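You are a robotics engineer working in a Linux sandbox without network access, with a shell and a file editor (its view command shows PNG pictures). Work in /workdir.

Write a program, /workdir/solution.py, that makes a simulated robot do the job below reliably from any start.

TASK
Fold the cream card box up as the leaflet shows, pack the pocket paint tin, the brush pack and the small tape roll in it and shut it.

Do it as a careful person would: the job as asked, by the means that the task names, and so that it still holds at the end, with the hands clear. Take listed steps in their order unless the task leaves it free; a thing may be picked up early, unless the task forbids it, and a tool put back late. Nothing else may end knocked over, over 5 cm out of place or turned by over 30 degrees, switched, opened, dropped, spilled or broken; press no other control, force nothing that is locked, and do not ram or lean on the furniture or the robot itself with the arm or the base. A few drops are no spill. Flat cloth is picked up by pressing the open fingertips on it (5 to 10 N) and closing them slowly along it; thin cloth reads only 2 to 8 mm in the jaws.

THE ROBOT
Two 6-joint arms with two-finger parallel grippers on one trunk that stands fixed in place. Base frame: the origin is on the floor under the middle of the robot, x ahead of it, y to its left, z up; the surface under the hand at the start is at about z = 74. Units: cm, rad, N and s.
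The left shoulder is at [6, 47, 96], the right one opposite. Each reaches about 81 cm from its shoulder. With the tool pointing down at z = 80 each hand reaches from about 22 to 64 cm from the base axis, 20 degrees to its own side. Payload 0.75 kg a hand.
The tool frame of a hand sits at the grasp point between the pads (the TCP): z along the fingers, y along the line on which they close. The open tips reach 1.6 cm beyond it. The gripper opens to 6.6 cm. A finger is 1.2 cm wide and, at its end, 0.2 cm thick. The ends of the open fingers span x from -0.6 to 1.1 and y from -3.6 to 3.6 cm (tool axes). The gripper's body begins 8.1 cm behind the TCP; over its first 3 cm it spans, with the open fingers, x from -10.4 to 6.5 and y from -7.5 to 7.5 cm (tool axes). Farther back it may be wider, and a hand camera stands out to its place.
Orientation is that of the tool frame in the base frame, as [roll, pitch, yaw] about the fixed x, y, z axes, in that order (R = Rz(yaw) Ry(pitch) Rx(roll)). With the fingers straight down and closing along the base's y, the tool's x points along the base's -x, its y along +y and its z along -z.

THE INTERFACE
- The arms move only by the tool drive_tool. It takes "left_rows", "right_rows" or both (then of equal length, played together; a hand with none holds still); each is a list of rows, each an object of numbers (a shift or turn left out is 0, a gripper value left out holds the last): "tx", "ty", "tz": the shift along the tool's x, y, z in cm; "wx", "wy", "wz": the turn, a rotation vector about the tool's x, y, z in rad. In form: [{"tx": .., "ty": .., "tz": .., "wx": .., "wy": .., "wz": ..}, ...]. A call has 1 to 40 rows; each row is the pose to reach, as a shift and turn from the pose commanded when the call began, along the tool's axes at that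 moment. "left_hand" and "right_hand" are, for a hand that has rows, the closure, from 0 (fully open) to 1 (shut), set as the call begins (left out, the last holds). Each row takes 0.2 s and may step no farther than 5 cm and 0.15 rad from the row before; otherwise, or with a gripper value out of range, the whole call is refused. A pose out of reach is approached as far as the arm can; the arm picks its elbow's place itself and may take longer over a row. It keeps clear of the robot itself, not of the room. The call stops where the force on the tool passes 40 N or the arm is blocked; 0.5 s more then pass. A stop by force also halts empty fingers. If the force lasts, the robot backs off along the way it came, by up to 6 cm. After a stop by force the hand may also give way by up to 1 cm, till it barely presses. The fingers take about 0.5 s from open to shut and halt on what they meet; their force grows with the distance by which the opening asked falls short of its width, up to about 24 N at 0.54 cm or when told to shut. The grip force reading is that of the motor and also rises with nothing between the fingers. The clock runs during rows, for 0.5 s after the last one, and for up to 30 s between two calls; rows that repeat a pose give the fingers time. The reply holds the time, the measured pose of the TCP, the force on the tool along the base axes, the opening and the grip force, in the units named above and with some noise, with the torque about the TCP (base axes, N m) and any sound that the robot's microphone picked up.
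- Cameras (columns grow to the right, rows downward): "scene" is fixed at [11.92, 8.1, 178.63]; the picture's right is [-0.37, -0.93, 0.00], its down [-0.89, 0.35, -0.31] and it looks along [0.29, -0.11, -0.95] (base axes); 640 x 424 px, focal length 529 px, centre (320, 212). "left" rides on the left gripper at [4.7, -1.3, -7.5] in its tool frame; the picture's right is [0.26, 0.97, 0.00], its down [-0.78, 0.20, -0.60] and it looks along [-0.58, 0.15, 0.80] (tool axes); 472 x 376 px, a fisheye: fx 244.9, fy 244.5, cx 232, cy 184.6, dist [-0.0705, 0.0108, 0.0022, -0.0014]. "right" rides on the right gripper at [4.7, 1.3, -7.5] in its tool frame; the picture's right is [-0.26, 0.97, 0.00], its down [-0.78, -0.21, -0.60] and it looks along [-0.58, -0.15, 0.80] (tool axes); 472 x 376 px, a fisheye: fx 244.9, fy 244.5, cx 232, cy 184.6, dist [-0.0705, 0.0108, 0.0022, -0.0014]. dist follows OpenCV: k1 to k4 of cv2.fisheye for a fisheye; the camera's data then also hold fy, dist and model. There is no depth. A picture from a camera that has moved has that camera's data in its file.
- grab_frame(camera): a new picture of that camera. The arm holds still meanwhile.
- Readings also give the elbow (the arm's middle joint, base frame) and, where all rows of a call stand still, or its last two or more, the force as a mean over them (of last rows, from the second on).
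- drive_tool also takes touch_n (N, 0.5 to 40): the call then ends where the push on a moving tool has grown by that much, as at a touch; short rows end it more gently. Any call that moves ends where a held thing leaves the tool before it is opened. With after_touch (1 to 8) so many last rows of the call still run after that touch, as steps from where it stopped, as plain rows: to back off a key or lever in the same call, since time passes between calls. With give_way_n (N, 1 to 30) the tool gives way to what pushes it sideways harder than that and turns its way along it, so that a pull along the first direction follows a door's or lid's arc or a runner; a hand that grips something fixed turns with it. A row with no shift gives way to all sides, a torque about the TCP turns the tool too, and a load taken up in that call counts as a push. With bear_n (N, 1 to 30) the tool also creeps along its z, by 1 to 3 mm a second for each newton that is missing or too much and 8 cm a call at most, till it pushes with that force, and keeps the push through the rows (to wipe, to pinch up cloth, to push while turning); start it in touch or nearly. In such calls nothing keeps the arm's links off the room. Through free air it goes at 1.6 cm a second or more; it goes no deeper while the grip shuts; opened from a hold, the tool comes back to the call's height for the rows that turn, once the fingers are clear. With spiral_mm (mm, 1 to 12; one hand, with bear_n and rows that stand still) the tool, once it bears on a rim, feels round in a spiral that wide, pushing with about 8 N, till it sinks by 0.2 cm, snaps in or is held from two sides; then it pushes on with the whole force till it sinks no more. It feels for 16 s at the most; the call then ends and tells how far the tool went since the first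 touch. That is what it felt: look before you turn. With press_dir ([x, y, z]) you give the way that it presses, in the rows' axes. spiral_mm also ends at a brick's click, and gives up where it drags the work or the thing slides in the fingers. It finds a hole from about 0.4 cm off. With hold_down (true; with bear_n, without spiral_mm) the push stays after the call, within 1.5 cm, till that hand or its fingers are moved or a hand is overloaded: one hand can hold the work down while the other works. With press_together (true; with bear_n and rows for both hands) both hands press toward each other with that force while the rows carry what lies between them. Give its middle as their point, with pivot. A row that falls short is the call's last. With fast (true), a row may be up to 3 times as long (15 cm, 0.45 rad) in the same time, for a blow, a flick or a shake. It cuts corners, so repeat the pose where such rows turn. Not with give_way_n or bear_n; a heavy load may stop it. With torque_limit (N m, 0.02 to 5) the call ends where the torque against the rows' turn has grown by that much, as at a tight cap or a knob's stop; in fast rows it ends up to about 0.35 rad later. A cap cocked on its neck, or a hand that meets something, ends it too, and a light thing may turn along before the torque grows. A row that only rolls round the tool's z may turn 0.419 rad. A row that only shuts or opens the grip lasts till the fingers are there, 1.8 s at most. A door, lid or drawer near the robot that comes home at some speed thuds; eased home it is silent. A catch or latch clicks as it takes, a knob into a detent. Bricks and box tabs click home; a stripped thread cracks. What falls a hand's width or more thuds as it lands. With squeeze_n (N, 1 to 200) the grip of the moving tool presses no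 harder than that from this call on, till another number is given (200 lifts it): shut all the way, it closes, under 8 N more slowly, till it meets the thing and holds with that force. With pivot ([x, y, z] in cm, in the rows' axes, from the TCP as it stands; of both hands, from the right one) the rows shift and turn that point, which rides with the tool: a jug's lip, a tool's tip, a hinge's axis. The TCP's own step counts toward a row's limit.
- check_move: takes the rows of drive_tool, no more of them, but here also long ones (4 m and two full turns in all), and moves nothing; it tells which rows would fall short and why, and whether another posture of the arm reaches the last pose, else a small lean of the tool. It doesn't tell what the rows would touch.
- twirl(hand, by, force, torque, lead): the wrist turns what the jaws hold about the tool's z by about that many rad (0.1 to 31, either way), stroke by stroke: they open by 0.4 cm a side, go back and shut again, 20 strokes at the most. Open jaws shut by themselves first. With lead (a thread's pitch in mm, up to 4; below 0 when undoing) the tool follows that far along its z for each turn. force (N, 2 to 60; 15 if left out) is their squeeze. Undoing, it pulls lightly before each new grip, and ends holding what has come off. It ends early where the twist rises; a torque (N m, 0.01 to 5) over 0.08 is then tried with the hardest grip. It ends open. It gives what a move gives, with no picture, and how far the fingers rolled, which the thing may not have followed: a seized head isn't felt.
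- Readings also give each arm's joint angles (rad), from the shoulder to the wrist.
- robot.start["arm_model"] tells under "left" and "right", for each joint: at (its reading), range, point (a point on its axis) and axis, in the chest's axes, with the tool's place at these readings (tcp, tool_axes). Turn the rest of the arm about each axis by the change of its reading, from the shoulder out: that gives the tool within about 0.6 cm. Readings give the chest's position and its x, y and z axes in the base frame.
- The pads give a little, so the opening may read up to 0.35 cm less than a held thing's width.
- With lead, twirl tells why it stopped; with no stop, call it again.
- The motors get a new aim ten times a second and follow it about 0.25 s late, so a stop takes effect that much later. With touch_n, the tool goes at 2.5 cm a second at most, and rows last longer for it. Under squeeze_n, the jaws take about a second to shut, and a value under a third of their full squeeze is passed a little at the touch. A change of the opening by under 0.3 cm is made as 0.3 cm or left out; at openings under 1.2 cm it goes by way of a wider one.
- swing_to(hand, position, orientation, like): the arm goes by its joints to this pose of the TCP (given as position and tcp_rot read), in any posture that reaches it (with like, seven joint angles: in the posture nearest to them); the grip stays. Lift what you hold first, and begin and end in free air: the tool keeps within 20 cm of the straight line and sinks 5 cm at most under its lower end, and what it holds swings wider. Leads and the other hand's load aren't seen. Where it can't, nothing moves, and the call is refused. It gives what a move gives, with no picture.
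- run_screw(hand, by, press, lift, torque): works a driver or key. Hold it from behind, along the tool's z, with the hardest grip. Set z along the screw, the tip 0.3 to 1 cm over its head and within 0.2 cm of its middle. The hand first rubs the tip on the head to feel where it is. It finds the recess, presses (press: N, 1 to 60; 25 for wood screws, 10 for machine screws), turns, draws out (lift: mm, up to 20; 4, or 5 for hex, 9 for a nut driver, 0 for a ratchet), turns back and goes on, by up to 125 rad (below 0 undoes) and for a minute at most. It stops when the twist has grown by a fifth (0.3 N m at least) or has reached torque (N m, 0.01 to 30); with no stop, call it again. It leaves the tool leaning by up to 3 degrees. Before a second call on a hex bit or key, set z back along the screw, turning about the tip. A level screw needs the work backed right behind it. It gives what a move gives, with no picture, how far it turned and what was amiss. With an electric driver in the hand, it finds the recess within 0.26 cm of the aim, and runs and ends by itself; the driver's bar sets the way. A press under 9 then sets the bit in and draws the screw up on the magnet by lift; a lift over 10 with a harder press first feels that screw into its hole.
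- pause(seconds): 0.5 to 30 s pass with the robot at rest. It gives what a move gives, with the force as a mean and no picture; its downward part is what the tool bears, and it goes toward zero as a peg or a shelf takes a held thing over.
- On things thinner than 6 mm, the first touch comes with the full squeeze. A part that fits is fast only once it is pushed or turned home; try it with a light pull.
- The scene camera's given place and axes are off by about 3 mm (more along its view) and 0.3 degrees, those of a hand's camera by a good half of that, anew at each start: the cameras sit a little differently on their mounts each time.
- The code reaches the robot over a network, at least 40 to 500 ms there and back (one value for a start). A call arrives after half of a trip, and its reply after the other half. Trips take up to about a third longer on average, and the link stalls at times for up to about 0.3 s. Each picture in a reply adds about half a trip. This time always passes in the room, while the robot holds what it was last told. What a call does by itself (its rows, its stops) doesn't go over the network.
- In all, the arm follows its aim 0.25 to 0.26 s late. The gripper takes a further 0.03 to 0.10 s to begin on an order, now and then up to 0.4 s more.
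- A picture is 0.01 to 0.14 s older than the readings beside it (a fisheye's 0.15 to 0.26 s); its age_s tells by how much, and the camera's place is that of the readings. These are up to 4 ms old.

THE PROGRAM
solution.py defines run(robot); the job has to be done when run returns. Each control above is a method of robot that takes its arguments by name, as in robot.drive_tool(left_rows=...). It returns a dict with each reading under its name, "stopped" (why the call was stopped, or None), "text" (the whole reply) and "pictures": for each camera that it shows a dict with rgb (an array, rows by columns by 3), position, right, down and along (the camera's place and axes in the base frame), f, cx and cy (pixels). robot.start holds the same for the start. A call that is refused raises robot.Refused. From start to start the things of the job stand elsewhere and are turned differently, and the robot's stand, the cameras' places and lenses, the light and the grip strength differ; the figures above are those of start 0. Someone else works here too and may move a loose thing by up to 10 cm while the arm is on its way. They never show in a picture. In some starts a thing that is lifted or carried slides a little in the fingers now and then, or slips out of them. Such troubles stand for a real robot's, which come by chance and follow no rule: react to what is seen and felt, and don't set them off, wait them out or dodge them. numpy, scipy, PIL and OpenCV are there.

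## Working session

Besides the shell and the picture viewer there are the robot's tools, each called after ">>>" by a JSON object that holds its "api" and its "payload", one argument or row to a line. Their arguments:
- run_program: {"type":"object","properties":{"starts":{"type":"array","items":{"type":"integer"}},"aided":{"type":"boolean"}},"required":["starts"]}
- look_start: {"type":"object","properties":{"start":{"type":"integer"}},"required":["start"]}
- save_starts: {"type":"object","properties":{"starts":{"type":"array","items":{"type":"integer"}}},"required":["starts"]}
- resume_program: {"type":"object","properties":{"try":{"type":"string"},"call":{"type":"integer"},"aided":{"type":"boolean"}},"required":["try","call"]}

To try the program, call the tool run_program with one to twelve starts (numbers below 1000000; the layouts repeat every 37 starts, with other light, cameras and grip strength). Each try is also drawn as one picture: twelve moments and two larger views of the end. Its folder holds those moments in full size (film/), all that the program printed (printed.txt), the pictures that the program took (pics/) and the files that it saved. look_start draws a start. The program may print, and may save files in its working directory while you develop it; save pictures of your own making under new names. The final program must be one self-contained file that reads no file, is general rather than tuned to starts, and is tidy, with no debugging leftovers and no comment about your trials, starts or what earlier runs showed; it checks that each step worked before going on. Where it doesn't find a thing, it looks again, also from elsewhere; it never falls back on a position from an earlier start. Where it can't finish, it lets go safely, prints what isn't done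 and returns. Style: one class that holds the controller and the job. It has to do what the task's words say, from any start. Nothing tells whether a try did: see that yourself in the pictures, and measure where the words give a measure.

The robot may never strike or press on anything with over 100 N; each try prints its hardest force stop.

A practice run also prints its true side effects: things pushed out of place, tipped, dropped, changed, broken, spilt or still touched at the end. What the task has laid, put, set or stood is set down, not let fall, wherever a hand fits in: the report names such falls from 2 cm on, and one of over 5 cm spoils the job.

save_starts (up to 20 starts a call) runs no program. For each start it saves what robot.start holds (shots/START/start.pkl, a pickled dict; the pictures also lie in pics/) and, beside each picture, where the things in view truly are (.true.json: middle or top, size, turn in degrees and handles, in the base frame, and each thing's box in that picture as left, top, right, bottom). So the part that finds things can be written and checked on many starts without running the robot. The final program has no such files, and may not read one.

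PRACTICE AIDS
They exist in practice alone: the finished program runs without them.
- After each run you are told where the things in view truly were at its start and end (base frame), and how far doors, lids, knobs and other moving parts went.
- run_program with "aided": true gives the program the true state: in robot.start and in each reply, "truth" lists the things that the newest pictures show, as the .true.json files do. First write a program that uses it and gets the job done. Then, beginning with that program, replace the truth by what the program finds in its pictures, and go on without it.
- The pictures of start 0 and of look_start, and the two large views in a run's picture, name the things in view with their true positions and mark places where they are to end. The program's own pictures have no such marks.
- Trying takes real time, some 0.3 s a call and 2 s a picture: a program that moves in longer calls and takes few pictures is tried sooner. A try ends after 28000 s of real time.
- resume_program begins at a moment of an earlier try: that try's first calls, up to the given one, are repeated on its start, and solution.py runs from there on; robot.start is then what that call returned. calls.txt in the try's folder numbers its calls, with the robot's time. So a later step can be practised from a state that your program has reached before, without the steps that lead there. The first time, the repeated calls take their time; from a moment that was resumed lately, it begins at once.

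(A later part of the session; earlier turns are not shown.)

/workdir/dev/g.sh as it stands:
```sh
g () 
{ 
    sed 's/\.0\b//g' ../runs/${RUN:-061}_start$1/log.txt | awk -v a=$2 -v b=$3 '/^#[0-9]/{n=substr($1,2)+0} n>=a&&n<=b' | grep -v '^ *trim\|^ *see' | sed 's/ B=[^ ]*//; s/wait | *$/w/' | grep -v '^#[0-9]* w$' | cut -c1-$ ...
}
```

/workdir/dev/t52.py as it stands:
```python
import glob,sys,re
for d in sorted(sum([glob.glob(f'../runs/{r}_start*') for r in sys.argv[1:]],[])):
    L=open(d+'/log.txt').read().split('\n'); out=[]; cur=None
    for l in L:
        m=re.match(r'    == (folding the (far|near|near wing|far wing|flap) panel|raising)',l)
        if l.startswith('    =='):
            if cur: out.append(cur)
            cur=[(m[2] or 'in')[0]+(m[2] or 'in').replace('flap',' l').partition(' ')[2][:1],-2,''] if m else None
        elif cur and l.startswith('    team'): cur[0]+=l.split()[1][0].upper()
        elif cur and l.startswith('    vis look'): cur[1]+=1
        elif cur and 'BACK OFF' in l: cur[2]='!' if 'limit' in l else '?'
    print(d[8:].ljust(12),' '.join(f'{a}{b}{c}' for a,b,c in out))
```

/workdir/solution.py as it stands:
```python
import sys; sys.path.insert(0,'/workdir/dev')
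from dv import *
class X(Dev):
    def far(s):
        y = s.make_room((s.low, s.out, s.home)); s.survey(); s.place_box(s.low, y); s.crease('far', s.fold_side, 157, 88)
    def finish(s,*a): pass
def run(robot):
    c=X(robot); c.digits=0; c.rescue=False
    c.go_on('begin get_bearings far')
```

>>> {"api": "run_program", "payload": {
  "starts": [41,44,46,52,53],
  "aided": true
}}

```text
start 41: the program crashed; ended at 183 s after 90 calls; force stops 0; side effects: none; picture: runs/075_start41/film.png
truly, at the start (base frame, cm): cream card box middle [44.3, 5.4, 74.1], turned -7.0 degrees; pocket paint tin middle [63.2, -18.0, 74.8], turned -57.0 degrees; cream card box inside top [44.3, 5.6, 74.3], turned -7.0 degrees; brush pack middle [42.5, -19.5, 74.8], turned 140.0 degrees; small tape roll middle [27.4, -16.0, 74.9], turned -57.0 degrees; cream card box left side middle [33.2, 6.8, 74.1], turned to 0.0 degrees (shut 90.0, open 0.0); cream card box left front ear middle [31.9, -3.9, 74.1], turned to -0.0 degrees (shut 90.0, open 0.0); cream card box left back ear middle [34.6, 17.3, 74.1], turned to 0.0 degrees (shut 90.0, open 0.0); cream card box front wall middle [42.9, -5.2, 74.1], turned to -0.0 degrees (shut 90.0, open 0.0); cream card box wall top middle [42.6, -7.9, 74.1], turned to -0.0 degrees (shut 90.0, open 0.0); cream card box back wall middle [45.6, 15.9, 74.1], turned to -0.0 degrees (shut 90.0, open 0.0); cream card box inner wall middle [42.2, -10.6, 74.1], turned to 0.0 degrees (shut 90.0, open 0.0); cream card box left lid wing middle [36.9, 27.5, 74.1], turned to 0.0 degrees (shut 90.0, open 0.0); cream card box right side middle [55.3, 4.0, 74.1], turned to 0.0 degrees (shut 90.0, open 0.0); cream card box lid middle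 [46.9, 25.9, 74.1], turned to 0.0 degrees (shut 90.0, open 0.0); cream card box right front ear middle [53.9, -6.7, 74.1], turned to -0.0 degrees (shut 90.0, open 0.0)
truly, at the end (base frame, cm): cream card box middle [44.3, 5.4, 74.1], turned -7.0 degrees; pocket paint tin middle [63.2, -18.0, 74.8], turned -57.0 degrees; cream card box inside top [44.3, 5.6, 74.3], turned -7.0 degrees; brush pack middle [42.5, -19.5, 74.8], turned 140.0 degrees; small tape roll middle [27.4, -16.0, 74.9], turned -57.0 degrees; cream card box inner wall middle [42.2, -10.6, 74.1], turned to 0.0 degrees (shut 90.0, open 0.0); cream card box wall top middle [42.6, -7.9, 74.1], turned to -0.0 degrees (shut 90.0, open 0.0); cream card box front wall middle [42.9, -5.2, 74.1], turned to -0.0 degrees (shut 90.0, open 0.0); cream card box left lid wing middle [36.9, 27.5, 74.1], turned to 0.0 degrees (shut 90.0, open 0.0); grey paint pot middle [30.5, 53.8, 75.2], turned 90.0 degrees; cream card box right front ear middle [53.9, -6.7, 74.1], turned to -0.0 degrees (shut 90.0, open 0.0); violet paint pot middle [37.1, 53.8, 75.2], turned 90.0 degrees; cream card box left front ear middle [31.9, -3.9, 74.1], turned to -0.0 degrees (shut 90.0, open 0.0); cream card box lid flap middle [48.1, 35.5, 74.1], turned to 0.0 degrees (shut 90.0, open 0.0); ochre paint pot middle [43.7, 53.8, 75.2], turned 90.0 degrees; cream card box lid middle [46.9, 25.9, 74.1], turned to 0.0 degrees (shut 90.0, open 0.0)
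truly, parts that move: cream card box left side turns from 90 (shut) to 0 (open) degrees: 0 at the start, 0 to 0 on the way, 0 at the end; cream card box left front ear turns from 90 (shut) to 0 (open) degrees: -0 at the start, -0 to -0 on the way, -0 at the end; cream card box left back ear turns from 90 (shut) to 0 (open) degrees: 0 at the start, 0 to 0 on the way, 0 at the end; cream card box front wall turns from 90 (shut) to 0 (open) degrees: -0 at the start, -0 to -0 on the way, -0 at the end; cream card box wall top turns from 90 (shut) to 0 (open) degrees: -0 at the start, -0 to -0 on the way, -0 at the end; cream card box back wall turns from 90 (shut) to 0 (open) degrees: -0 at the start, -0 to -0 on the way, -0 at the end; cream card box inner wall turns from 90 (shut) to 0 (open) degrees: 0 at the start, 0 to 0 on the way, 0 at the end; cream card box left lid wing turns from 90 (shut) to 0 (open) degrees: 0 at the start, 0 to 0 on the way, 0 at the end
Traceback (most recent call last):
  File "solution.py", line 9, in run
    c.go_on('begin get_bearings far')
    ~~~~~~~^^^^^^^^^^^^^^^^^^^^^^^^^^
  File "/workdir/dev/dv.py", line 94, in go_on
    with suppress(SystemError): s.work(*map(stage,steps.split()))
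                                ~~~~~~^^^^^^^^^^^^^^^^^^^^^^^^^^^
  File "/workdir/dev/job.py", line 1618, in work
    stage()
    ~~~~~^^
  File "/workdir/dev/dv.py", line 91, in f
    try: getattr(s,n)()
         ~~~~~~~~~~~~^^
TypeError: 'numpy.float64' object is not callable

start 44: the program crashed; ended at 194 s after 81 calls; force stops 0; side effects: none; picture: runs/075_start44/film.png
truly, at the start (base frame, cm): cream card box middle [40.8, 24.9, 74.1], turned -16.0 degrees; pocket paint tin middle [53.0, -7.5, 74.8], turned 91.0 degrees; cream card box inside top [40.9, 25.0, 74.3], turned -16.0 degrees; brush pack middle [33.8, 0.9, 74.8], turned -158.0 degrees; small tape roll middle [37.9, -9.1, 74.9], turned 159.0 degrees; cream card box left side middle [30.2, 27.9, 74.1], turned to 0.0 degrees (shut 90.0, open 0.0); cream card box left back ear middle [33.1, 38.1, 74.1], turned to 0.0 degrees (shut 90.0, open 0.0); cream card box back wall middle [43.8, 35.1, 74.1], turned to -0.0 degrees (shut 90.0, open 0.0); cream card box inner wall middle [36.4, 9.3, 74.1], turned to 0.0 degrees (shut 90.0, open 0.0); cream card box left front ear middle [27.2, 17.6, 74.1], turned to -0.0 degrees (shut 90.0, open 0.0); cream card box front wall middle [37.9, 14.6, 74.1], turned to -0.0 degrees (shut 90.0, open 0.0); cream card box left lid wing middle [37.0, 47.9, 74.1], turned to 0.0 degrees (shut 90.0, open 0.0); cream card box lid middle [46.6, 44.8, 74.1], turned to 0.0 degrees (shut 90.0, open 0.0); cream card box right side middle [51.5, 21.8, 74.1], turned to 0.0 degrees (shut 90.0, open 0.0); cream card box wall top middle [37.1, 12.0, 74.1], turned to -0.0 degrees (shut 90.0, open 0.0); cream card box right back ear middle [54.4, 31.9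, 74.1], turned to 0.0 degrees (shut 90.0, open 0.0)
truly, at the end (base frame, cm): cream card box middle [40.8, 24.9, 74.1], turned -16.0 degrees; pocket paint tin middle [53.0, -7.5, 74.8], turned 91.0 degrees; cream card box inside top [40.9, 25.0, 74.3], turned -16.0 degrees; brush pack middle [33.8, 0.9, 74.8], turned -158.0 degrees; small tape roll middle [37.9, -9.1, 74.9], turned 159.0 degrees; cream card box left lid wing middle [37.0, 47.9, 74.1], turned to 0.0 degrees (shut 90.0, open 0.0); cream card box left back ear middle [33.1, 38.1, 74.1], turned to 0.0 degrees (shut 90.0, open 0.0); cream card box inner wall middle [36.4, 9.3, 74.1], turned to 0.0 degrees (shut 90.0, open 0.0); cream card box wall top middle [37.1, 12.0, 74.1], turned to -0.0 degrees (shut 90.0, open 0.0); grey paint pot middle [30.5, 63.8, 75.2], turned 90.0 degrees; cream card box lid middle [46.6, 44.8, 74.1], turned to 0.0 degrees (shut 90.0, open 0.0); cream card box front wall middle [37.9, 14.6, 74.1], turned to -0.0 degrees (shut 90.0, open 0.0); violet paint pot middle [37.1, 63.8, 75.2], turned 90.0 degrees; cream card box back wall middle [43.8, 35.1, 74.1], turned to -0.0 degrees (shut 90.0, open 0.0); cream card box left front ear middle [27.2, 17.6, 74.1], turned to -0.0 degrees (shut 90.0, open 0.0); cream card box left side middle [30.2, 27.9, 74.1], turned to 0.0 degrees (shut 90.0, open 0.0)
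truly, parts that move: cream card box left side turns from 90 (shut) to 0 (open) degrees: 0 at the start, 0 to 0 on the way, 0 at the end; cream card box left back ear turns from 90 (shut) to 0 (open) degrees: 0 at the start, 0 to 0 on the way, 0 at the end; cream card box back wall turns from 90 (shut) to 0 (open) degrees: -0 at the start, -0 to -0 on the way, -0 at the end; cream card box inner wall turns from 90 (shut) to 0 (open) degrees: 0 at the start, 0 to 0 on the way, 0 at the end; cream card box left front ear turns from 90 (shut) to 0 (open) degrees: -0 at the start, -0 to -0 on the way, -0 at the end; cream card box front wall turns from 90 (shut) to 0 (open) degrees: -0 at the start, -0 to -0 on the way, -0 at the end; cream card box left lid wing turns from 90 (shut) to 0 (open) degrees: 0 at the start, 0 to 0 on the way, 0 at the end; cream card box lid turns from 90 (shut) to 0 (open) degrees: 0 at the start, 0 to 0 on the way, 0 at the end
Traceback (most recent call last):
  File "solution.py", line 9, in run
    c.go_on('begin get_bearings far')
    ~~~~~~~^^^^^^^^^^^^^^^^^^^^^^^^^^
  File "/workdir/dev/dv.py", line 94, in go_on
    with suppress(SystemError): s.work(*map(stage,steps.split()))
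                                ~~~~~~^^^^^^^^^^^^^^^^^^^^^^^^^^^
  File "/workdir/dev/job.py", line 1618, in work
    stage()
    ~~~~~^^
  File "/workdir/dev/dv.py", line 91, in f
    try: getattr(s,n)()
         ~~~~~~~~~~~~^^
TypeError: 'numpy.float64' object is not callable

start 46: the program crashed; ended at 172 s after 81 calls; force stops 0; side effects: none; picture: runs/075_start46/film.png
truly, at the start (base frame, cm): cream card box middle [45.7, 14.8, 74.1], turned -4.0 degrees; pocket paint tin middle [56.3, -12.9, 74.8], turned 56.0 degrees; cream card box inside top [45.7, 15.0, 74.3], turned -4.0 degrees; brush pack middle [47.2, -12.9, 74.8], turned 86.0 degrees; small tape roll middle [34.6, -14.4, 74.9], turned -2.0 degrees; cream card box left side middle [34.6, 15.6, 74.1], turned to 0.0 degrees (shut 90.0, open 0.0); cream card box left front ear middle [33.9, 4.9, 74.1], turned to -0.0 degrees (shut 90.0, open 0.0); cream card box left back ear middle [35.4, 26.1, 74.1], turned to 0.0 degrees (shut 90.0, open 0.0); cream card box front wall middle [44.9, 4.2, 74.1], turned to -0.0 degrees (shut 90.0, open 0.0); cream card box back wall middle [46.5, 25.4, 74.1], turned to -0.0 degrees (shut 90.0, open 0.0); cream card box wall top middle [44.7, 1.4, 74.1], turned to -0.0 degrees (shut 90.0, open 0.0); cream card box inner wall middle [44.5, -1.3, 74.1], turned to 0.0 degrees (shut 90.0, open 0.0); cream card box left lid wing middle [37.1, 36.5, 74.1], turned to 0.0 degrees (shut 90.0, open 0.0); cream card box right side middle [56.8, 14.0, 74.1], turned to 0.0 degrees (shut 90.0, open 0.0); cream card box lid middle [47.2, 35.5, 74.1], turned to 0.0 degrees (shut 90.0, open 0.0); cream card box right front ear middle [56.0, 3.3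, 74.1], turned to -0.0 degrees (shut 90.0, open 0.0)
truly, at the end (base frame, cm): cream card box middle [45.7, 14.8, 74.1], turned -4.0 degrees; pocket paint tin middle [56.3, -12.9, 74.8], turned 56.0 degrees; cream card box inside top [45.7, 15.0, 74.3], turned -4.0 degrees; brush pack middle [47.2, -12.9, 74.8], turned 86.0 degrees; small tape roll middle [34.6, -14.4, 74.9], turned -2.0 degrees; cream card box left lid wing middle [37.1, 36.5, 74.1], turned to 0.0 degrees (shut 90.0, open 0.0); grey paint pot middle [35.5, 58.8, 75.2], turned 90.0 degrees; cream card box left front ear middle [33.9, 4.9, 74.1], turned to -0.0 degrees (shut 90.0, open 0.0); violet paint pot middle [42.1, 58.8, 75.2], turned 90.0 degrees; cream card box inner wall middle [44.5, -1.3, 74.1], turned to 0.0 degrees (shut 90.0, open 0.0); cream card box lid flap middle [47.9, 45.1, 74.1], turned to 0.0 degrees (shut 90.0, open 0.0); cream card box wall top middle [44.7, 1.4, 74.1], turned to -0.0 degrees (shut 90.0, open 0.0); black paint pot middle [35.5, 65.2, 75.2], turned 90.0 degrees; cream card box lid middle [47.2, 35.5, 74.1], turned to 0.0 degrees (shut 90.0, open 0.0); cream card box front wall middle [44.9, 4.2, 74.1], turned to -0.0 degrees (shut 90.0, open 0.0); cream card box left back ear middle [35.4, 26.1, 74.1], turned to 0.0 degrees (shut 90.0, open 0.0)
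truly, parts that move: cream card box left side turns from 90 (shut) to 0 (open) degrees: 0 at the start, 0 to 0 on the way, 0 at the end; cream card box left front ear turns from 90 (shut) to 0 (open) degrees: -0 at the start, -0 to -0 on the way, -0 at the end; cream card box left back ear turns from 90 (shut) to 0 (open) degrees: 0 at the start, 0 to 0 on the way, 0 at the end; cream card box front wall turns from 90 (shut) to 0 (open) degrees: -0 at the start, -0 to -0 on the way, -0 at the end; cream card box back wall turns from 90 (shut) to 0 (open) degrees: -0 at the start, -0 to -0 on the way, -0 at the end; cream card box wall top turns from 90 (shut) to 0 (open) degrees: -0 at the start, -0 to -0 on the way, -0 at the end; cream card box inner wall turns from 90 (shut) to 0 (open) degrees: 0 at the start, 0 to 0 on the way, 0 at the end; cream card box left lid wing turns from 90 (shut) to 0 (open) degrees: 0 at the start, 0 to 0 on the way, 0 at the end
Traceback (most recent call last):
  File "solution.py", line 9, in run
    c.go_on('begin get_bearings far')
    ~~~~~~~^^^^^^^^^^^^^^^^^^^^^^^^^^
  File "/workdir/dev/dv.py", line 94, in go_on
    with suppress(SystemError): s.work(*map(stage,steps.split()))
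                                ~~~~~~^^^^^^^^^^^^^^^^^^^^^^^^^^^
  File "/workdir/dev/job.py", line 1618, in work
    stage()
    ~~~~~^^
  File "/workdir/dev/dv.py", line 91, in f
    try: getattr(s,n)()
         ~~~~~~~~~~~~^^
TypeError: 'numpy.float64' object is not callable

start 52: the program crashed; ended at 171 s after 83 calls; force stops 0; side effects: none; picture: runs/075_start52/film.png
truly, at the start (base frame, cm): cream card box middle [43.4, 24.2, 74.1], turned -7.0 degrees; pocket paint tin middle [37.7, -7.8, 74.8], turned 92.0 degrees; cream card box inside top [43.4, 24.3, 74.3], turned -7.0 degrees; brush pack middle [56.6, -3.0, 74.8], turned 112.0 degrees; small tape roll middle [31.2, -17.7, 74.9], turned 144.0 degrees; cream card box front wall middle [42.2, 13.6, 74.1], turned to -0.0 degrees (shut 90.0, open 0.0); cream card box left front ear middle [31.1, 14.8, 74.1], turned to -0.0 degrees (shut 90.0, open 0.0); cream card box left side middle [32.3, 25.4, 74.1], turned to -0.0 degrees (shut 90.0, open 0.0); cream card box wall top middle [41.9, 10.8, 74.1], turned to 0.0 degrees (shut 90.0, open 0.0); cream card box inner wall middle [41.5, 8.1, 74.1], turned to 0.0 degrees (shut 90.0, open 0.0); cream card box right front ear middle [53.2, 12.2, 74.1], turned to -0.0 degrees (shut 90.0, open 0.0); cream card box back wall middle [44.6, 34.7, 74.1], turned to 0.0 degrees (shut 90.0, open 0.0); cream card box left back ear middle [33.6, 35.9, 74.1], turned to 0.0 degrees (shut 90.0, open 0.0); cream card box right side middle [54.4, 22.9, 74.1], turned to 0.0 degrees (shut 90.0, open 0.0); cream card box right back ear middle [55.6, 33.4, 74.1], turned to 0.0 degrees (shut 90.0, open 0.0); cream card box lid middle [45.7, 44.8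, 74.1], turned to 0.0 degrees (shut 90.0, open 0.0)
truly, at the end (base frame, cm): cream card box middle [43.4, 24.2, 74.1], turned -7.0 degrees; pocket paint tin middle [37.7, -7.8, 74.8], turned 92.0 degrees; cream card box inside top [43.4, 24.3, 74.3], turned -7.0 degrees; brush pack middle [56.6, -3.0, 74.8], turned 112.0 degrees; small tape roll middle [31.2, -17.7, 74.9], turned 144.0 degrees; cream card box left lid wing middle [35.8, 46.2, 74.1], turned to 0.0 degrees (shut 90.0, open 0.0); cream card box left back ear middle [33.6, 35.9, 74.1], turned to 0.0 degrees (shut 90.0, open 0.0); grey paint pot middle [35.5, 58.8, 75.2], turned 90.0 degrees; cream card box inner wall middle [41.5, 8.1, 74.1], turned to 0.0 degrees (shut 90.0, open 0.0); cream card box lid middle [45.7, 44.8, 74.1], turned to 0.0 degrees (shut 90.0, open 0.0); cream card box left front ear middle [31.1, 14.8, 74.1], turned to -0.0 degrees (shut 90.0, open 0.0); violet paint pot middle [42.1, 58.8, 75.2], turned 90.0 degrees; cream card box wall top middle [41.9, 10.8, 74.1], turned to 0.0 degrees (shut 90.0, open 0.0); cream card box back wall middle [44.6, 34.7, 74.1], turned to 0.0 degrees (shut 90.0, open 0.0); cream card box lid flap middle [46.8, 54.3, 74.1], turned to -0.0 degrees (shut 90.0, open 0.0); cream card box front wall middle [42.2, 13.6, 74.1], turned to -0.0 degrees (shut 90.0, open 0.0)
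truly, parts that move: cream card box front wall turns from 90 (shut) to 0 (open) degrees: -0 at the start, -0 to -0 on the way, -0 at the end; cream card box left front ear turns from 90 (shut) to 0 (open) degrees: -0 at the start, -0 to -0 on the way, -0 at the end; cream card box left side turns from 90 (shut) to 0 (open) degrees: -0 at the start, -0 to -0 on the way, -0 at the end; cream card box wall top turns from 90 (shut) to 0 (open) degrees: 0 at the start, 0 to 0 on the way, 0 at the end; cream card box inner wall turns from 90 (shut) to 0 (open) degrees: 0 at the start, 0 to 0 on the way, 0 at the end; cream card box right front ear turns from 90 (shut) to 0 (open) degrees: -0 at the start, -0 to -0 on the way, -0 at the end; cream card box back wall turns from 90 (shut) to 0 (open) degrees: 0 at the start, 0 to 0 on the way, 0 at the end; cream card box left back ear turns from 90 (shut) to 0 (open) degrees: 0 at the start, 0 to 0 on the way, 0 at the end
Traceback (most recent call last):
  File "solution.py", line 9, in run
    c.go_on('begin get_bearings far')
    ~~~~~~~^^^^^^^^^^^^^^^^^^^^^^^^^^
  File "/workdir/dev/dv.py", line 94, in go_on
    with suppress(SystemError): s.work(*map(stage,steps.split()))
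                                ~~~~~~^^^^^^^^^^^^^^^^^^^^^^^^^^^
  File "/workdir/dev/job.py", line 1618, in work
    stage()
    ~~~~~^^
  File "/workdir/dev/dv.py", line 91, in f
    try: getattr(s,n)()
         ~~~~~~~~~~~~^^
TypeError: 'numpy.float64' object is not callable

start 53: the program crashed; ended at 171 s after 81 calls; force stops 0; side effects: none; picture: runs/075_start53/film.png
truly, at the start (base frame, cm): cream card box middle [35.1, 8.8, 74.1], turned 14.0 degrees; pocket paint tin middle [51.7, -22.2, 74.8], turned -91.0 degrees; cream card box inside top [35.1, 9.0, 74.3], turned 14.0 degrees; brush pack middle [43.6, -18.8, 74.8], turned 75.0 degrees; small tape roll middle [30.5, -17.5, 74.9], turned -60.0 degrees; cream card box left side middle [24.3, 6.2, 74.1], turned to 0.0 degrees (shut 90.0, open 0.0); cream card box left front ear middle [26.8, -4.3, 74.1], turned to -0.0 degrees (shut 90.0, open 0.0); cream card box front wall middle [37.6, -1.5, 74.1], turned to -0.0 degrees (shut 90.0, open 0.0); cream card box left back ear middle [21.9, 16.5, 74.1], turned to 0.0 degrees (shut 90.0, open 0.0); cream card box back wall middle [32.6, 19.1, 74.1], turned to -0.0 degrees (shut 90.0, open 0.0); cream card box wall top middle [38.3, -4.3, 74.1], turned to -0.0 degrees (shut 90.0, open 0.0); cream card box inner wall middle [38.9, -6.9, 74.1], turned to 0.0 degrees (shut 90.0, open 0.0); cream card box right side middle [45.9, 11.4, 74.1], turned to 0.0 degrees (shut 90.0, open 0.0); cream card box right front ear middle [48.4, 0.9, 74.1], turned to -0.0 degrees (shut 90.0, open 0.0); cream card box right back ear middle [43.4, 21.7, 74.1], turned to 0.0 degrees (shut 90.0, open 0.0); cream card box left lid wing middle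 [20.4, 26.9, 74.1], turned to 0.0 degrees (shut 90.0, open 0.0)
truly, at the end (base frame, cm): cream card box middle [35.1, 8.8, 74.1], turned 14.0 degrees; pocket paint tin middle [51.7, -22.2, 74.8], turned -91.0 degrees; cream card box inside top [35.1, 9.0, 74.3], turned 14.0 degrees; brush pack middle [43.6, -18.8, 74.8], turned 75.0 degrees; small tape roll middle [30.5, -17.5, 74.9], turned -60.0 degrees; cream card box lid flap middle [28.0, 38.3, 74.1], turned to 0.0 degrees (shut 90.0, open 0.0); grey paint pot middle [30.5, 48.8, 75.2], turned 90.0 degrees; violet paint pot middle [37.1, 48.8, 75.2], turned 90.0 degrees; cream card box left front ear middle [26.8, -4.3, 74.1], turned to -0.0 degrees (shut 90.0, open 0.0); cream card box inner wall middle [38.9, -6.9, 74.1], turned to 0.0 degrees (shut 90.0, open 0.0); black paint pot middle [30.5, 55.2, 75.2], turned 90.0 degrees; cream card box lid middle [30.3, 28.9, 74.1], turned to 0.0 degrees (shut 90.0, open 0.0); cream card box wall top middle [38.3, -4.3, 74.1], turned to -0.0 degrees (shut 90.0, open 0.0); lemon yellow paint pot middle [37.1, 55.2, 75.2], turned 90.0 degrees; cream card box right lid wing middle [40.0, 31.6, 74.1], turned to 0.0 degrees (shut 90.0, open 0.0); ochre paint pot middle [43.7, 48.8, 75.2], turned 90.0 degrees
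truly, parts that move: cream card box left side turns from 90 (shut) to 0 (open) degrees: 0 at the start, 0 to 0 on the way, 0 at the end; cream card box left front ear turns from 90 (shut) to 0 (open) degrees: -0 at the start, -0 to -0 on the way, -0 at the end; cream card box front wall turns from 90 (shut) to 0 (open) degrees: -0 at the start, -0 to -0 on the way, -0 at the end; cream card box left back ear turns from 90 (shut) to 0 (open) degrees: 0 at the start, 0 to 0 on the way, 0 at the end; cream card box back wall turns from 90 (shut) to 0 (open) degrees: -0 at the start, -0 to -0 on the way, -0 at the end; cream card box wall top turns from 90 (shut) to 0 (open) degrees: -0 at the start, -0 to -0 on the way, -0 at the end; cream card box inner wall turns from 90 (shut) to 0 (open) degrees: 0 at the start, 0 to 0 on the way, 0 at the end; cream card box right side turns from 90 (shut) to 0 (open) degrees: 0 at the start, 0 to 0 on the way, 0 at the end
Traceback (most recent call last):
  File "solution.py", line 9, in run
    c.go_on('begin get_bearings far')
    ~~~~~~~^^^^^^^^^^^^^^^^^^^^^^^^^^
  File "/workdir/dev/dv.py", line 94, in go_on
    with suppress(SystemError): s.work(*map(stage,steps.split()))
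                                ~~~~~~^^^^^^^^^^^^^^^^^^^^^^^^^^^
  File "/workdir/dev/job.py", line 1618, in work
    stage()
    ~~~~~^^
  File "/workdir/dev/dv.py", line 91, in f
    try: getattr(s,n)()
         ~~~~~~~~~~~~^^
TypeError: 'numpy.float64' object is not callable
```

```bash
cd /workdir; sed -i "s/def far(s)/def far_only(s)/; s/get_bearings far'/get_bearings far_only'/" solution.py; cat solution.py
```

```text
import sys; sys.path.insert(0,'/workdir/dev')
from dv import *
class X(Dev):
    def far_only(s):
        y = s.make_room((s.low, s.out, s.home)); s.survey(); s.place_box(s.low, y); s.crease('far', s.fold_side, 157, 88)
    def finish(s,*a): pass
def run(robot):
    c=X(robot); c.digits=0; c.rescue=False
    c.go_on('begin get_bearings far_only')
```

>>> {"api": "run_program", "payload": {
  "starts": [41,44,46,52,53],
  "aided": true
}}

```text
start 41: the program ran to its end; ended at 365 s after 191 calls; force stops 0; side effects: none; picture: runs/076_start41/film.png
truly, at the start (base frame, cm): cream card box middle [44.3, 5.4, 74.1], turned -7.0 degrees; pocket paint tin middle [63.2, -18.0, 74.8], turned -57.0 degrees; cream card box inside top [44.3, 5.6, 74.3], turned -7.0 degrees; brush pack middle [42.5, -19.5, 74.8], turned 140.0 degrees; small tape roll middle [27.4, -16.0, 74.9], turned -57.0 degrees; cream card box left side middle [33.2, 6.8, 74.1], turned to 0.0 degrees (shut 90.0, open 0.0); cream card box left front ear middle [31.9, -3.9, 74.1], turned to -0.0 degrees (shut 90.0, open 0.0); cream card box left back ear middle [34.6, 17.3, 74.1], turned to 0.0 degrees (shut 90.0, open 0.0); cream card box front wall middle [42.9, -5.2, 74.1], turned to -0.0 degrees (shut 90.0, open 0.0); cream card box wall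 top middle [42.6, -7.9, 74.1], turned to -0.0 degrees (shut 90.0, open 0.0); cream card box back wall middle [45.6, 15.9, 74.1], turned to -0.0 degrees (shut 90.0, open 0.0); cream card box inner wall middle [42.2, -10.6, 74.1], turned to 0.0 degrees (shut 90.0, open 0.0); cream card box left lid wing middle [36.9, 27.5, 74.1], turned to 0.0 degrees (shut 90.0, open 0.0); cream card box right side middle [55.3, 4.0, 74.1], turned to 0.0 degrees (shut 90.0, open 0.0); cream card box lid middle [46.9, 25.9, 74.1], turned to 0.0 degrees (shut 90.0, open 0.0); cream card box right front ear middle [53.9, -6.7, 74.1], turned to -0.0 degrees (shut 90.0, open 0.0)
truly, at the end (base frame, cm): cream card box middle [39.5, 6.7, 74.2], turned 1.0 degrees; pocket paint tin middle [63.2, -18.0, 74.8], turned -57.0 degrees; cream card box inside top [39.5, 6.9, 74.3], turned 1.0 degrees; brush pack middle [42.5, -19.5, 74.8], turned 140.0 degrees; small tape roll middle [27.4, -16.0, 74.9], turned -57.0 degrees; cream card box inner wall middle [39.8, -9.5, 74.2], turned to 0.1 degrees (shut 90.0, open 0.0); cream card box left front ear middle [28.6, -4.2, 74.2], turned to 0.1 degrees (shut 90.0, open 0.0); cream card box wall top middle [39.7, -6.7, 74.2], turned to -0.1 degrees (shut 90.0, open 0.0); cream card box right side middle [48.0, 6.9, 76.6], turned to 93.8 degrees (shut 90.0, open 0.0); cream card box front wall middle [39.7, -3.9, 74.2], turned to 0.0 degrees (shut 90.0, open 0.0); cream card box right back ear middle [49.5, 16.9, 76.7], turned to -37.9 degrees (shut 90.0, open 0.0); cream card box right front ear middle [50.0, -3.2, 76.7], turned to -38.4 degrees (shut 90.0, open 0.0); cream card box back wall middle [39.3, 17.3, 74.2], turned to 0.0 degrees (shut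 90.0, open 0.0); cream card box left side middle [28.4, 6.5, 74.2], turned to 0.0 degrees (shut 90.0, open 0.0); box leaflet middle [68.7, 12.9, 87.3], turned -92.0 degrees; cream card box left back ear middle [28.2, 17.1, 74.2], turned to 0.0 degrees (shut 90.0, open 0.0)
truly, parts that move: cream card box left side turns from 90 (shut) to 0 (open) degrees: 0 at the start, 0 to 0 on the way, 0 at the end; cream card box left front ear turns from 90 (shut) to 0 (open) degrees: -0 at the start, -0 to 0.1 on the way, 0.1 at the end; cream card box left back ear turns from 90 (shut) to 0 (open) degrees: 0 at the start, 0 to 0 on the way, 0 at the end; cream card box front wall turns from 90 (shut) to 0 (open) degrees: -0 at the start, -0 to 0.1 on the way, 0 at the end; cream card box wall top turns from 90 (shut) to 0 (open) degrees: -0 at the start, -0.1 to -0 on the way, -0.1 at the end; cream card box back wall turns from 90 (shut) to 0 (open) degrees: -0 at the start, -0 to -0 on the way, 0 at the end; cream card box inner wall turns from 90 (shut) to 0 (open) degrees: 0 at the start, 0 to 0.1 on the way, 0.1 at the end; cream card box left lid wing turns from 90 (shut) to 0 (open) degrees: 0 at the start, 0 to 0 on the way, 0 at the end
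F=94.0 ff=-38.0 fb=-38.0 B=39.5,6.7,0.1/1/0

start 44: the program ran to its end; ended at 549 s after 235 calls; force stops 0; side effects: none; picture: runs/076_start44/film.png
truly, at the start (base frame, cm): cream card box middle [40.8, 24.9, 74.1], turned -16.0 degrees; pocket paint tin middle [53.0, -7.5, 74.8], turned 91.0 degrees; cream card box inside top [40.9, 25.0, 74.3], turned -16.0 degrees; brush pack middle [33.8, 0.9, 74.8], turned -158.0 degrees; small tape roll middle [37.9, -9.1, 74.9], turned 159.0 degrees; cream card box left side middle [30.2, 27.9, 74.1], turned to 0.0 degrees (shut 90.0, open 0.0); cream card box left back ear middle [33.1, 38.1, 74.1], turned to 0.0 degrees (shut 90.0, open 0.0); cream card box back wall middle [43.8, 35.1, 74.1], turned to -0.0 degrees (shut 90.0, open 0.0); cream card box inner wall middle [36.4, 9.3, 74.1], turned to 0.0 degrees (shut 90.0, open 0.0); cream card box left front ear middle [27.2, 17.6, 74.1], turned to -0.0 degrees (shut 90.0, open 0.0); cream card box front wall middle [37.9, 14.6, 74.1], turned to -0.0 degrees (shut 90.0, open 0.0); cream card box left lid wing middle [37.0, 47.9, 74.1], turned to 0.0 degrees (shut 90.0, open 0.0); cream card box lid middle [46.6, 44.8, 74.1], turned to 0.0 degrees (shut 90.0, open 0.0); cream card box right side middle [51.5, 21.8, 74.1], turned to 0.0 degrees (shut 90.0, open 0.0); cream card box wall top middle [37.1, 12.0, 74.1], turned to -0.0 degrees (shut 90.0, open 0.0); cream card box right back ear middle [54.4, 31.9, 74.1], turned to 0.0 degrees (shut 90.0, open 0.0)
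truly, at the end (base frame, cm): cream card box middle [37.7, 10.3, 74.2], turned -1.0 degrees; pocket paint tin middle [55.1, -10.4, 74.8], turned 0.0 degrees; cream card box inside top [37.7, 10.5, 74.3], turned -1.0 degrees; brush pack middle [26.9, -13.1, 74.8], turned 180.0 degrees; small tape roll middle [43.0, -13.1, 74.9], turned 160.0 degrees; cream card box inner wall middle [37.5, -5.8, 74.2], turned to 0.0 degrees (shut 90.0, open 0.0); cream card box wall top middle [37.6, -3.1, 74.2], turned to -0.0 degrees (shut 90.0, open 0.0); cream card box left front ear middle [26.5, -0.3, 74.2], turned to 0.0 degrees (shut 90.0, open 0.0); cream card box front wall middle [37.6, -0.3, 74.2], turned to 0.0 degrees (shut 90.0, open 0.0); cream card box right side middle [46.1, 10.3, 76.6], turned to 95.1 degrees (shut 90.0, open 0.0); cream card box right back ear middle [48.0, 20.1, 76.8], turned to -42.1 degrees (shut 90.0, open 0.0); cream card box right front ear middle [48.0, 0.3, 76.8], turned to -42.1 degrees (shut 90.0, open 0.0); cream card box back wall middle [37.8, 21.0, 74.2], turned to 0.0 degrees (shut 90.0, open 0.0); cream card box left side middle [26.6, 10.4, 74.2], turned to 0.0 degrees (shut 90.0, open 0.0); cream card box left back ear middle [26.7, 21.0, 74.2], turned to 0.1 degrees (shut 90.0, open 0.0); cream card box lid middle [37.9, 31.1, 74.2], turned to -0.0 degrees (shut 90.0, open 0.0)
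truly, parts that move: cream card box left side turns from 90 (shut) to 0 (open) degrees: 0 at the start, 0 to 0 on the way, 0 at the end; cream card box left back ear turns from 90 (shut) to 0 (open) degrees: 0 at the start, 0 to 0.1 on the way, 0.1 at the end; cream card box back wall turns from 90 (shut) to 0 (open) degrees: -0 at the start, -0 to -0 on the way, 0 at the end; cream card box inner wall turns from 90 (shut) to 0 (open) degrees: 0 at the start, 0 to 0 on the way, 0 at the end; cream card box left front ear turns from 90 (shut) to 0 (open) degrees: -0 at the start, -0 to -0 on the way, 0 at the end; cream card box front wall turns from 90 (shut) to 0 (open) degrees: -0 at the start, -0 to 0.1 on the way, 0 at the end; cream card box left lid wing turns from 90 (shut) to 0 (open) degrees: 0 at the start, 0 to 0 on the way, 0 at the end; cream card box lid turns from 90 (shut) to 0 (open) degrees: 0 at the start, 0 to 0.1 on the way, -0 at the end
F=95.0 fb=-42.0 ff=-42.0 B=37.7,10.3,0.1/-1/0

start 46: the program ran to its end; ended at 597 s after 290 calls; force stops 0; side effects: none; picture: runs/076_start46/film.png
truly, at the start (base frame, cm): cream card box middle [45.7, 14.8, 74.1], turned -4.0 degrees; pocket paint tin middle [56.3, -12.9, 74.8], turned 56.0 degrees; cream card box inside top [45.7, 15.0, 74.3], turned -4.0 degrees; brush pack middle [47.2, -12.9, 74.8], turned 86.0 degrees; small tape roll middle [34.6, -14.4, 74.9], turned -2.0 degrees; cream card box left side middle [34.6, 15.6, 74.1], turned to 0.0 degrees (shut 90.0, open 0.0); cream card box left front ear middle [33.9, 4.9, 74.1], turned to -0.0 degrees (shut 90.0, open 0.0); cream card box left back ear middle [35.4, 26.1, 74.1], turned to 0.0 degrees (shut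 90.0, open 0.0); cream card box front wall middle [44.9, 4.2, 74.1], turned to -0.0 degrees (shut 90.0, open 0.0); cream card box back wall middle [46.5, 25.4, 74.1], turned to -0.0 degrees (shut 90.0, open 0.0); cream card box wall top middle [44.7, 1.4, 74.1], turned to -0.0 degrees (shut 90.0, open 0.0); cream card box inner wall middle [44.5, -1.3, 74.1], turned to 0.0 degrees (shut 90.0, open 0.0); cream card box left lid wing middle [37.1, 36.5, 74.1], turned to 0.0 degrees (shut 90.0, open 0.0); cream card box right side middle [56.8, 14.0, 74.1], turned to 0.0 degrees (shut 90.0, open 0.0); cream card box lid middle [47.2, 35.5, 74.1], turned to 0.0 degrees (shut 90.0, open 0.0); cream card box right front ear middle [56.0, 3.3, 74.1], turned to -0.0 degrees (shut 90.0, open 0.0)
truly, at the end (base frame, cm): cream card box middle [35.8, 6.2, 74.2], turned 8.0 degrees; pocket paint tin middle [56.3, -12.9, 74.8], turned 56.0 degrees; cream card box inside top [35.8, 6.4, 74.3], turned 8.0 degrees; brush pack middle [46.0, -18.2, 74.8], turned -1.0 degrees; small tape roll middle [29.2, -17.9, 74.9], turned -2.0 degrees; cream card box inner wall middle [38.0, -9.8, 74.2], turned to 0.0 degrees (shut 90.0, open 0.0); cream card box wall top middle [37.6, -7.1, 74.2], turned to -0.0 degrees (shut 90.0, open 0.0); cream card box left front ear middle [26.3, -5.9, 74.2], turned to 0.0 degrees (shut 90.0, open 0.0); cream card box front wall middle [37.3, -4.3, 74.2], turned to 0.0 degrees (shut 90.0, open 0.0); cream card box right side middle [44.2, 7.3, 76.6], turned to 94.2 degrees (shut 90.0, open 0.0); cream card box right back ear middle [44.7, 17.4, 76.7], turned to -39.4 degrees (shut 90.0, open 0.0); cream card box right front ear middle [47.4, -2.4,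 76.7], turned to -39.4 degrees (shut 90.0, open 0.0); cream card box back wall middle [34.4, 16.7, 74.2], turned to 0.0 degrees (shut 90.0, open 0.0); cream card box left side middle [24.8, 4.7, 74.2], turned to 0.1 degrees (shut 90.0, open 0.0); cream card box left back ear middle [23.4, 15.2, 74.2], turned to 0.1 degrees (shut 90.0, open 0.0); cream card box lid middle [33.1, 26.7, 74.2], turned to -0.0 degrees (shut 90.0, open 0.0)
truly, parts that move: cream card box left side turns from 90 (shut) to 0 (open) degrees: 0 at the start, 0 to 0.1 on the way, 0.1 at the end; cream card box left front ear turns from 90 (shut) to 0 (open) degrees: -0 at the start, -0 to -0 on the way, 0 at the end; cream card box left back ear turns from 90 (shut) to 0 (open) degrees: 0 at the start, 0 to 0.1 on the way, 0.1 at the end; cream card box front wall turns from 90 (shut) to 0 (open) degrees: -0 at the start, -0 to 0.2 on the way, 0 at the end; cream card box back wall turns from 90 (shut) to 0 (open) degrees: -0 at the start, -0 to -0 on the way, 0 at the end; cream card box wall top turns from 90 (shut) to 0 (open) degrees: -0 at the start, -0 to -0 on the way, -0 at the end; cream card box inner wall turns from 90 (shut) to 0 (open) degrees: 0 at the start, 0 to 0 on the way, 0 at the end; cream card box left lid wing turns from 90 (shut) to 0 (open) degrees: 0 at the start, 0 to 0 on the way, 0 at the end
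F=94.0 ff=-39.0 fb=-39.0 B=35.8,6.2,0.1/8/0

start 52: the program ran to its end; ended at 481 s after 245 calls; force stops 0; side effects: none; picture: runs/076_start52/film.png
truly, at the start (base frame, cm): cream card box middle [43.4, 24.2, 74.1], turned -7.0 degrees; pocket paint tin middle [37.7, -7.8, 74.8], turned 92.0 degrees; cream card box inside top [43.4, 24.3, 74.3], turned -7.0 degrees; brush pack middle [56.6, -3.0, 74.8], turned 112.0 degrees; small tape roll middle [31.2, -17.7, 74.9], turned 144.0 degrees; cream card box front wall middle [42.2, 13.6, 74.1], turned to -0.0 degrees (shut 90.0, open 0.0); cream card box left front ear middle [31.1, 14.8, 74.1], turned to -0.0 degrees (shut 90.0, open 0.0); cream card box left side middle [32.3, 25.4, 74.1], turned to -0.0 degrees (shut 90.0, open 0.0); cream card box wall top middle [41.9, 10.8, 74.1], turned to 0.0 degrees (shut 90.0, open 0.0); cream card box inner wall middle [41.5, 8.1, 74.1], turned to 0.0 degrees (shut 90.0, open 0.0); cream card box right front ear middle [53.2, 12.2, 74.1], turned to -0.0 degrees (shut 90.0, open 0.0); cream card box back wall middle [44.6, 34.7, 74.1], turned to 0.0 degrees (shut 90.0, open 0.0); cream card box left back ear middle [33.6, 35.9, 74.1], turned to 0.0 degrees (shut 90.0, open 0.0); cream card box right side middle [54.4, 22.9, 74.1], turned to 0.0 degrees (shut 90.0, open 0.0); cream card box right back ear middle [55.6, 33.4, 74.1], turned to 0.0 degrees (shut 90.0, open 0.0); cream card box lid middle [45.7, 44.8, 74.1], turned to 0.0 degrees (shut 90.0, open 0.0)
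truly, at the end (base frame, cm): cream card box middle [37.4, 6.6, 74.2], turned 3.0 degrees; pocket paint tin middle [44.9, -16.3, 74.8], turned 179.0 degrees; cream card box inside top [37.4, 6.7, 74.3], turned 3.0 degrees; brush pack middle [56.0, -15.3, 74.8], turned 179.0 degrees; small tape roll middle [31.2, -17.7, 74.9], turned 144.0 degrees; cream card box inner wall middle [38.4, -9.6, 74.2], turned to 0.1 degrees (shut 90.0, open 0.0); cream card box left front ear middle [27.0, -4.8, 74.2], turned to 0.0 degrees (shut 90.0, open 0.0); cream card box wall top middle [38.2, -6.8, 74.2], turned to -0.1 degrees (shut 90.0, open 0.0); cream card box right side middle [46.0, 7.1, 76.6], turned to 92.1 degrees (shut 90.0, open 0.0); cream card box front wall middle [38.0, -4.0, 74.2], turned to 0.0 degrees (shut 90.0, open 0.0); cream card box right back ear middle [47.1, 17.1, 76.7], turned to -38.1 degrees (shut 90.0, open 0.0); cream card box right front ear middle [48.4, -2.9, 76.7], turned to -38.1 degrees (shut 90.0, open 0.0); cream card box back wall middle [36.8, 17.2, 74.1], turned to -0.0 degrees (shut 90.0, open 0.0); cream card box left side middle [26.3, 5.9, 74.2], turned to 0.0 degrees (shut 90.0, open 0.0); cream card box left back ear middle [25.7, 16.5, 74.2], turned to 0.1 degrees (shut 90.0, open 0.0); cream card box lid middle [36.2, 27.3, 74.1], turned to 0.0 degrees (shut 90.0, open 0.0)
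truly, parts that move: cream card box front wall turns from 90 (shut) to 0 (open) degrees: -0 at the start, -0 to 0.1 on the way, 0 at the end; cream card box left front ear turns from 90 (shut) to 0 (open) degrees: -0 at the start, -0 to -0 on the way, 0 at the end; cream card box left side turns from 90 (shut) to 0 (open) degrees: -0 at the start, -0 to -0 on the way, 0 at the end; cream card box wall top turns from 90 (shut) to 0 (open) degrees: 0 at the start, -0.1 to 0 on the way, -0.1 at the end; cream card box inner wall turns from 90 (shut) to 0 (open) degrees: 0 at the start, 0 to 0.1 on the way, 0.1 at the end; cream card box right front ear turns from 90 (shut) to 0 (open) degrees: -0 at the start, -74.1 to -0 on the way, -38.1 at the end; cream card box back wall turns from 90 (shut) to 0 (open) degrees: 0 at the start, 0 to 0 on the way, -0 at the end; cream card box left back ear turns from 90 (shut) to 0 (open) degrees: 0 at the start, 0 to 0.1 on the way, 0.1 at the end
ff=-38.0 F=92.0 fb=-38.0 B=37.4,6.6,0.1/3/0

start 53: the program ran to its end; ended at 364 s after 179 calls; force stops 0; side effects: none; picture: runs/076_start53/film.png
truly, at the start (base frame, cm): cream card box middle [35.1, 8.8, 74.1], turned 14.0 degrees; pocket paint tin middle [51.7, -22.2, 74.8], turned -91.0 degrees; cream card box inside top [35.1, 9.0, 74.3], turned 14.0 degrees; brush pack middle [43.6, -18.8, 74.8], turned 75.0 degrees; small tape roll middle [30.5, -17.5, 74.9], turned -60.0 degrees; cream card box left side middle [24.3, 6.2, 74.1], turned to 0.0 degrees (shut 90.0, open 0.0); cream card box left front ear middle [26.8, -4.3, 74.1], turned to -0.0 degrees (shut 90.0, open 0.0); cream card box front wall middle [37.6, -1.5, 74.1], turned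 to -0.0 degrees (shut 90.0, open 0.0); cream card box left back ear middle [21.9, 16.5, 74.1], turned to 0.0 degrees (shut 90.0, open 0.0); cream card box back wall middle [32.6, 19.1, 74.1], turned to -0.0 degrees (shut 90.0, open 0.0); cream card box wall top middle [38.3, -4.3, 74.1], turned to -0.0 degrees (shut 90.0, open 0.0); cream card box inner wall middle [38.9, -6.9, 74.1], turned to 0.0 degrees (shut 90.0, open 0.0); cream card box right side middle [45.9, 11.4, 74.1], turned to 0.0 degrees (shut 90.0, open 0.0); cream card box right front ear middle [48.4, 0.9, 74.1], turned to -0.0 degrees (shut 90.0, open 0.0); cream card box right back ear middle [43.4, 21.7, 74.1], turned to 0.0 degrees (shut 90.0, open 0.0); cream card box left lid wing middle [20.4, 26.9, 74.1], turned to 0.0 degrees (shut 90.0, open 0.0)
truly, at the end (base frame, cm): cream card box middle [38.2, 7.1, 74.2], turned 1.0 degrees; pocket paint tin middle [51.7, -22.2, 74.8], turned -91.0 degrees; cream card box inside top [38.1, 7.2, 74.3], turned 1.0 degrees; brush pack middle [43.6, -18.8, 74.8], turned 75.0 degrees; small tape roll middle [30.5, -17.5, 74.9], turned -60.0 degrees; cream card box inner wall middle [38.4, -9.1, 74.2], turned to 0.1 degrees (shut 90.0, open 0.0); cream card box wall top middle [38.3, -6.3, 74.2], turned to -0.0 degrees (shut 90.0, open 0.0); cream card box left front ear middle [27.2, -3.8, 74.2], turned to 0.1 degrees (shut 90.0, open 0.0); cream card box right side middle [46.7, 7.2, 76.6], turned to 93.2 degrees (shut 90.0, open 0.0); cream card box front wall middle [38.3, -3.5, 74.2], turned to 0.0 degrees (shut 90.0, open 0.0); cream card box right back ear middle [48.2, 17.2, 76.7], turned to -37.6 degrees (shut 90.0, open 0.0); cream card box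 back wall middle [38.0, 17.7, 74.1], turned to -0.0 degrees (shut 90.0, open 0.0); cream card box right front ear middle [48.6, -2.9, 76.7], turned to -37.6 degrees (shut 90.0, open 0.0); cream card box left side middle [27.0, 6.9, 74.2], turned to 0.0 degrees (shut 90.0, open 0.0); cream card box left back ear middle [26.9, 17.5, 74.2], turned to 0.1 degrees (shut 90.0, open 0.0); cream card box lid middle [37.9, 27.8, 74.1], turned to 0.0 degrees (shut 90.0, open 0.0)
truly, parts that move: cream card box left side turns from 90 (shut) to 0 (open) degrees: 0 at the start, 0 to 0 on the way, 0 at the end; cream card box left front ear turns from 90 (shut) to 0 (open) degrees: -0 at the start, -0 to 0.1 on the way, 0.1 at the end; cream card box front wall turns from 90 (shut) to 0 (open) degrees: -0 at the start, -0 to 0.1 on the way, 0 at the end; cream card box left back ear turns from 90 (shut) to 0 (open) degrees: 0 at the start, 0 to 0.1 on the way, 0.1 at the end; cream card box back wall turns from 90 (shut) to 0 (open) degrees: -0 at the start, -0 to -0 on the way, -0 at the end; cream card box wall top turns from 90 (shut) to 0 (open) degrees: -0 at the start, -0.1 to -0 on the way, -0 at the end; cream card box inner wall turns from 90 (shut) to 0 (open) degrees: 0 at the start, 0 to 0.1 on the way, 0.1 at the end; cream card box right side turns from 90 (shut) to 0 (open) degrees: 0 at the start, 0 to 159 on the way, 93.2 at the end
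F=93.0 ff=-38.0 fb=-38.0 B=38.2,7.1,0.1/1/0
```

```bash
cd /workdir/dev; python3 t52.py 076; for s in 41 46 53; do echo "-- $s"; sed 's/\.0\b//g' ../runs/076_start$s/log.txt | awk '/== folding the far/{f=1} f' | grep -v "pic \|trim\|see\|wait | *$" | sed -n '9,19p' | cut -c1-120; done; RUN=076; . ./g.sh; grep -n "BACK\|==" ../runs/076_start46/log.txt | cut -c1-100
```

```text
076_start41  
076_start44  
076_start46  fL4?
076_start52  
076_start53  
-- 41
#145  r -5.1,3,1.4 e-0.1,0,0.1 F1,2,3 g0 | 
#146  r -5.1,2.9,0.6 e-0.1,-0.1,0.1 F-1,-2,10 g0 | B=39.4,6.8,0/-1/0
#147  r -5.2,2.9,0.6 e-0.2,-0.1,0.1 F2,6,23 g0 | 
#148  r -5.1,2.9,0.6 e-0.1,-0.1,0.1 F-8,2,22 g0 | 
#149  l 12.5,3,7.6 e0.1,0,0.1 F-15,9,0 g6.6 [r-7,2,22] | 
    vis look [-0.2 -0.1  0. ] 
#152  l 11.1,3,2 e-0.1,-0,0.1 F2,-1,3 g6.6 [r-7,2,22] | 
#153  l 10.8,3.1,0.7 e-0.2,0.2,0 F-2,4,15 g6.4 [r-6,3,22] | 
#154  l 10.2,3.2,0.8 e-0.2,0.2,0.1 F18,-7,-0 g6.6 [r-9,0,24] | 
#155  l 10.1,3.4,0.8 e-0.4,0.4,0.1 F34,-8,-3 g6.6 [r-7,2,29] | B=39.3,6.8,0/-1/0
#156  l 9.2,4,2.5 e-0.5,0.7,-0 F26,-5,-3 g6.6 [r-8,2,27] | F=20 B=38.9,7.1,0/1/0
-- 46
#172  r -4.9,5.3,1.3 e0.1,-0.2,-0.1 F-4,-11,5 g0 | 
#173  r -5,5.4,0.8 e0,-0.1,0.2 F-4,-12,9 g0 | B=38.4,5.9,0/0/0
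#174  r -5,5.5,0.7 e0,-0,0.1 F0,-2,22 g0 | B=38.4,6,0/0/0
#175  r -5,5.4,0.7 e0,-0.1,0.1 F-7,-6,21 g0 | 
#176  l 12.4,5.4,7.5 e0.1,-0,-0 F-13,9,0 g6.6 [r-5,-1,22] | B=38.5,6,0/0/0
    vis look [-0.3  0.2  0.2] 
#179  l 11.2,5.4,1.8 e0.1,-0,-0.1 F3,-1,2 g6.6 [r-5,-1,22] | 
#180  l 10.9,5.6,0.5 e-0.2,0.1,-0.1 F1,2,17 g6.4 [r-5,1,20] | 
#181  l 10.4,5.6,0.6 e-0,0.1,0.1 F19,-8,-1 g6.6 [r-8,-4,24] | 
#182  l 10.2,5.9,0.6 e-0.3,0.4,0.1 F27,-7,-4 g6.6 [r-9,-5,26] | B=38.3,6.1,0/1/0
#183  l 6.7,5.2,1.4 e-3.1,-0.6,-1 F12,-7,-4 g6.6 [r-8,-1,22] | fb=1 B=37.8,6.3,0/2/0
-- 53
#135  r -5.1,2.8,1.3 e-0.1,-0.2,0.1 F-4,-11,3 g0 | 
#136  r -5.1,2.8,0.5 e-0.1,-0.2,0 F-5,-11,7 g0 | B=38.3,7.2,0/0/0
#137  r -5.1,2.8,0.4 e-0.1,-0.2,-0 F-3,-9,20 g0 | 
#138  r -5.1,2.8,0.4 e-0.1,-0.2,-0 F-11,-11,22 g0 | 
#139  l 12.4,3,7.4 e0.1,-0,-0.1 F-15,11,0 g6.6 [r-8,-7,23] | B=38.4,7.2,0/0/0
    vis look [ 0.4  0.2 -0.6] 
#142  l 11.2,3,1.8 e0,0,-0.1 F4,-2,3 g6.6 [r-8,-5,23] | 
#143  l 10.9,3.1,0.7 e-0.1,0.1,0.1 F-6,7,15 g6.5 [r-7,-3,22] | 
#144  l 10.3,3.2,0.7 e-0.1,0.2,0 F21,-10,-2 g6.6 [r-8,-5,24] | 
#145  l 10,3.3,0.8 e-0.4,0.4,0.1 F23,-4,-4 g6.6 [r-6,6,25] | B=38.2,7.3,0/0/0
#146  l 9.2,3.8,2.3 e-0.5,0.4,-0.2 F27,-7,-5 g6.6 [r-7,3,26] | F=18 B=37.6,7.5,0/1/0
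110:    == moving the box into reach
134:    == moving the box into reach
160:    == moving the box into reach
183:    == folding the far panel
256:    BACK OFF the far panel stays flat
271:    == folding the far panel
```

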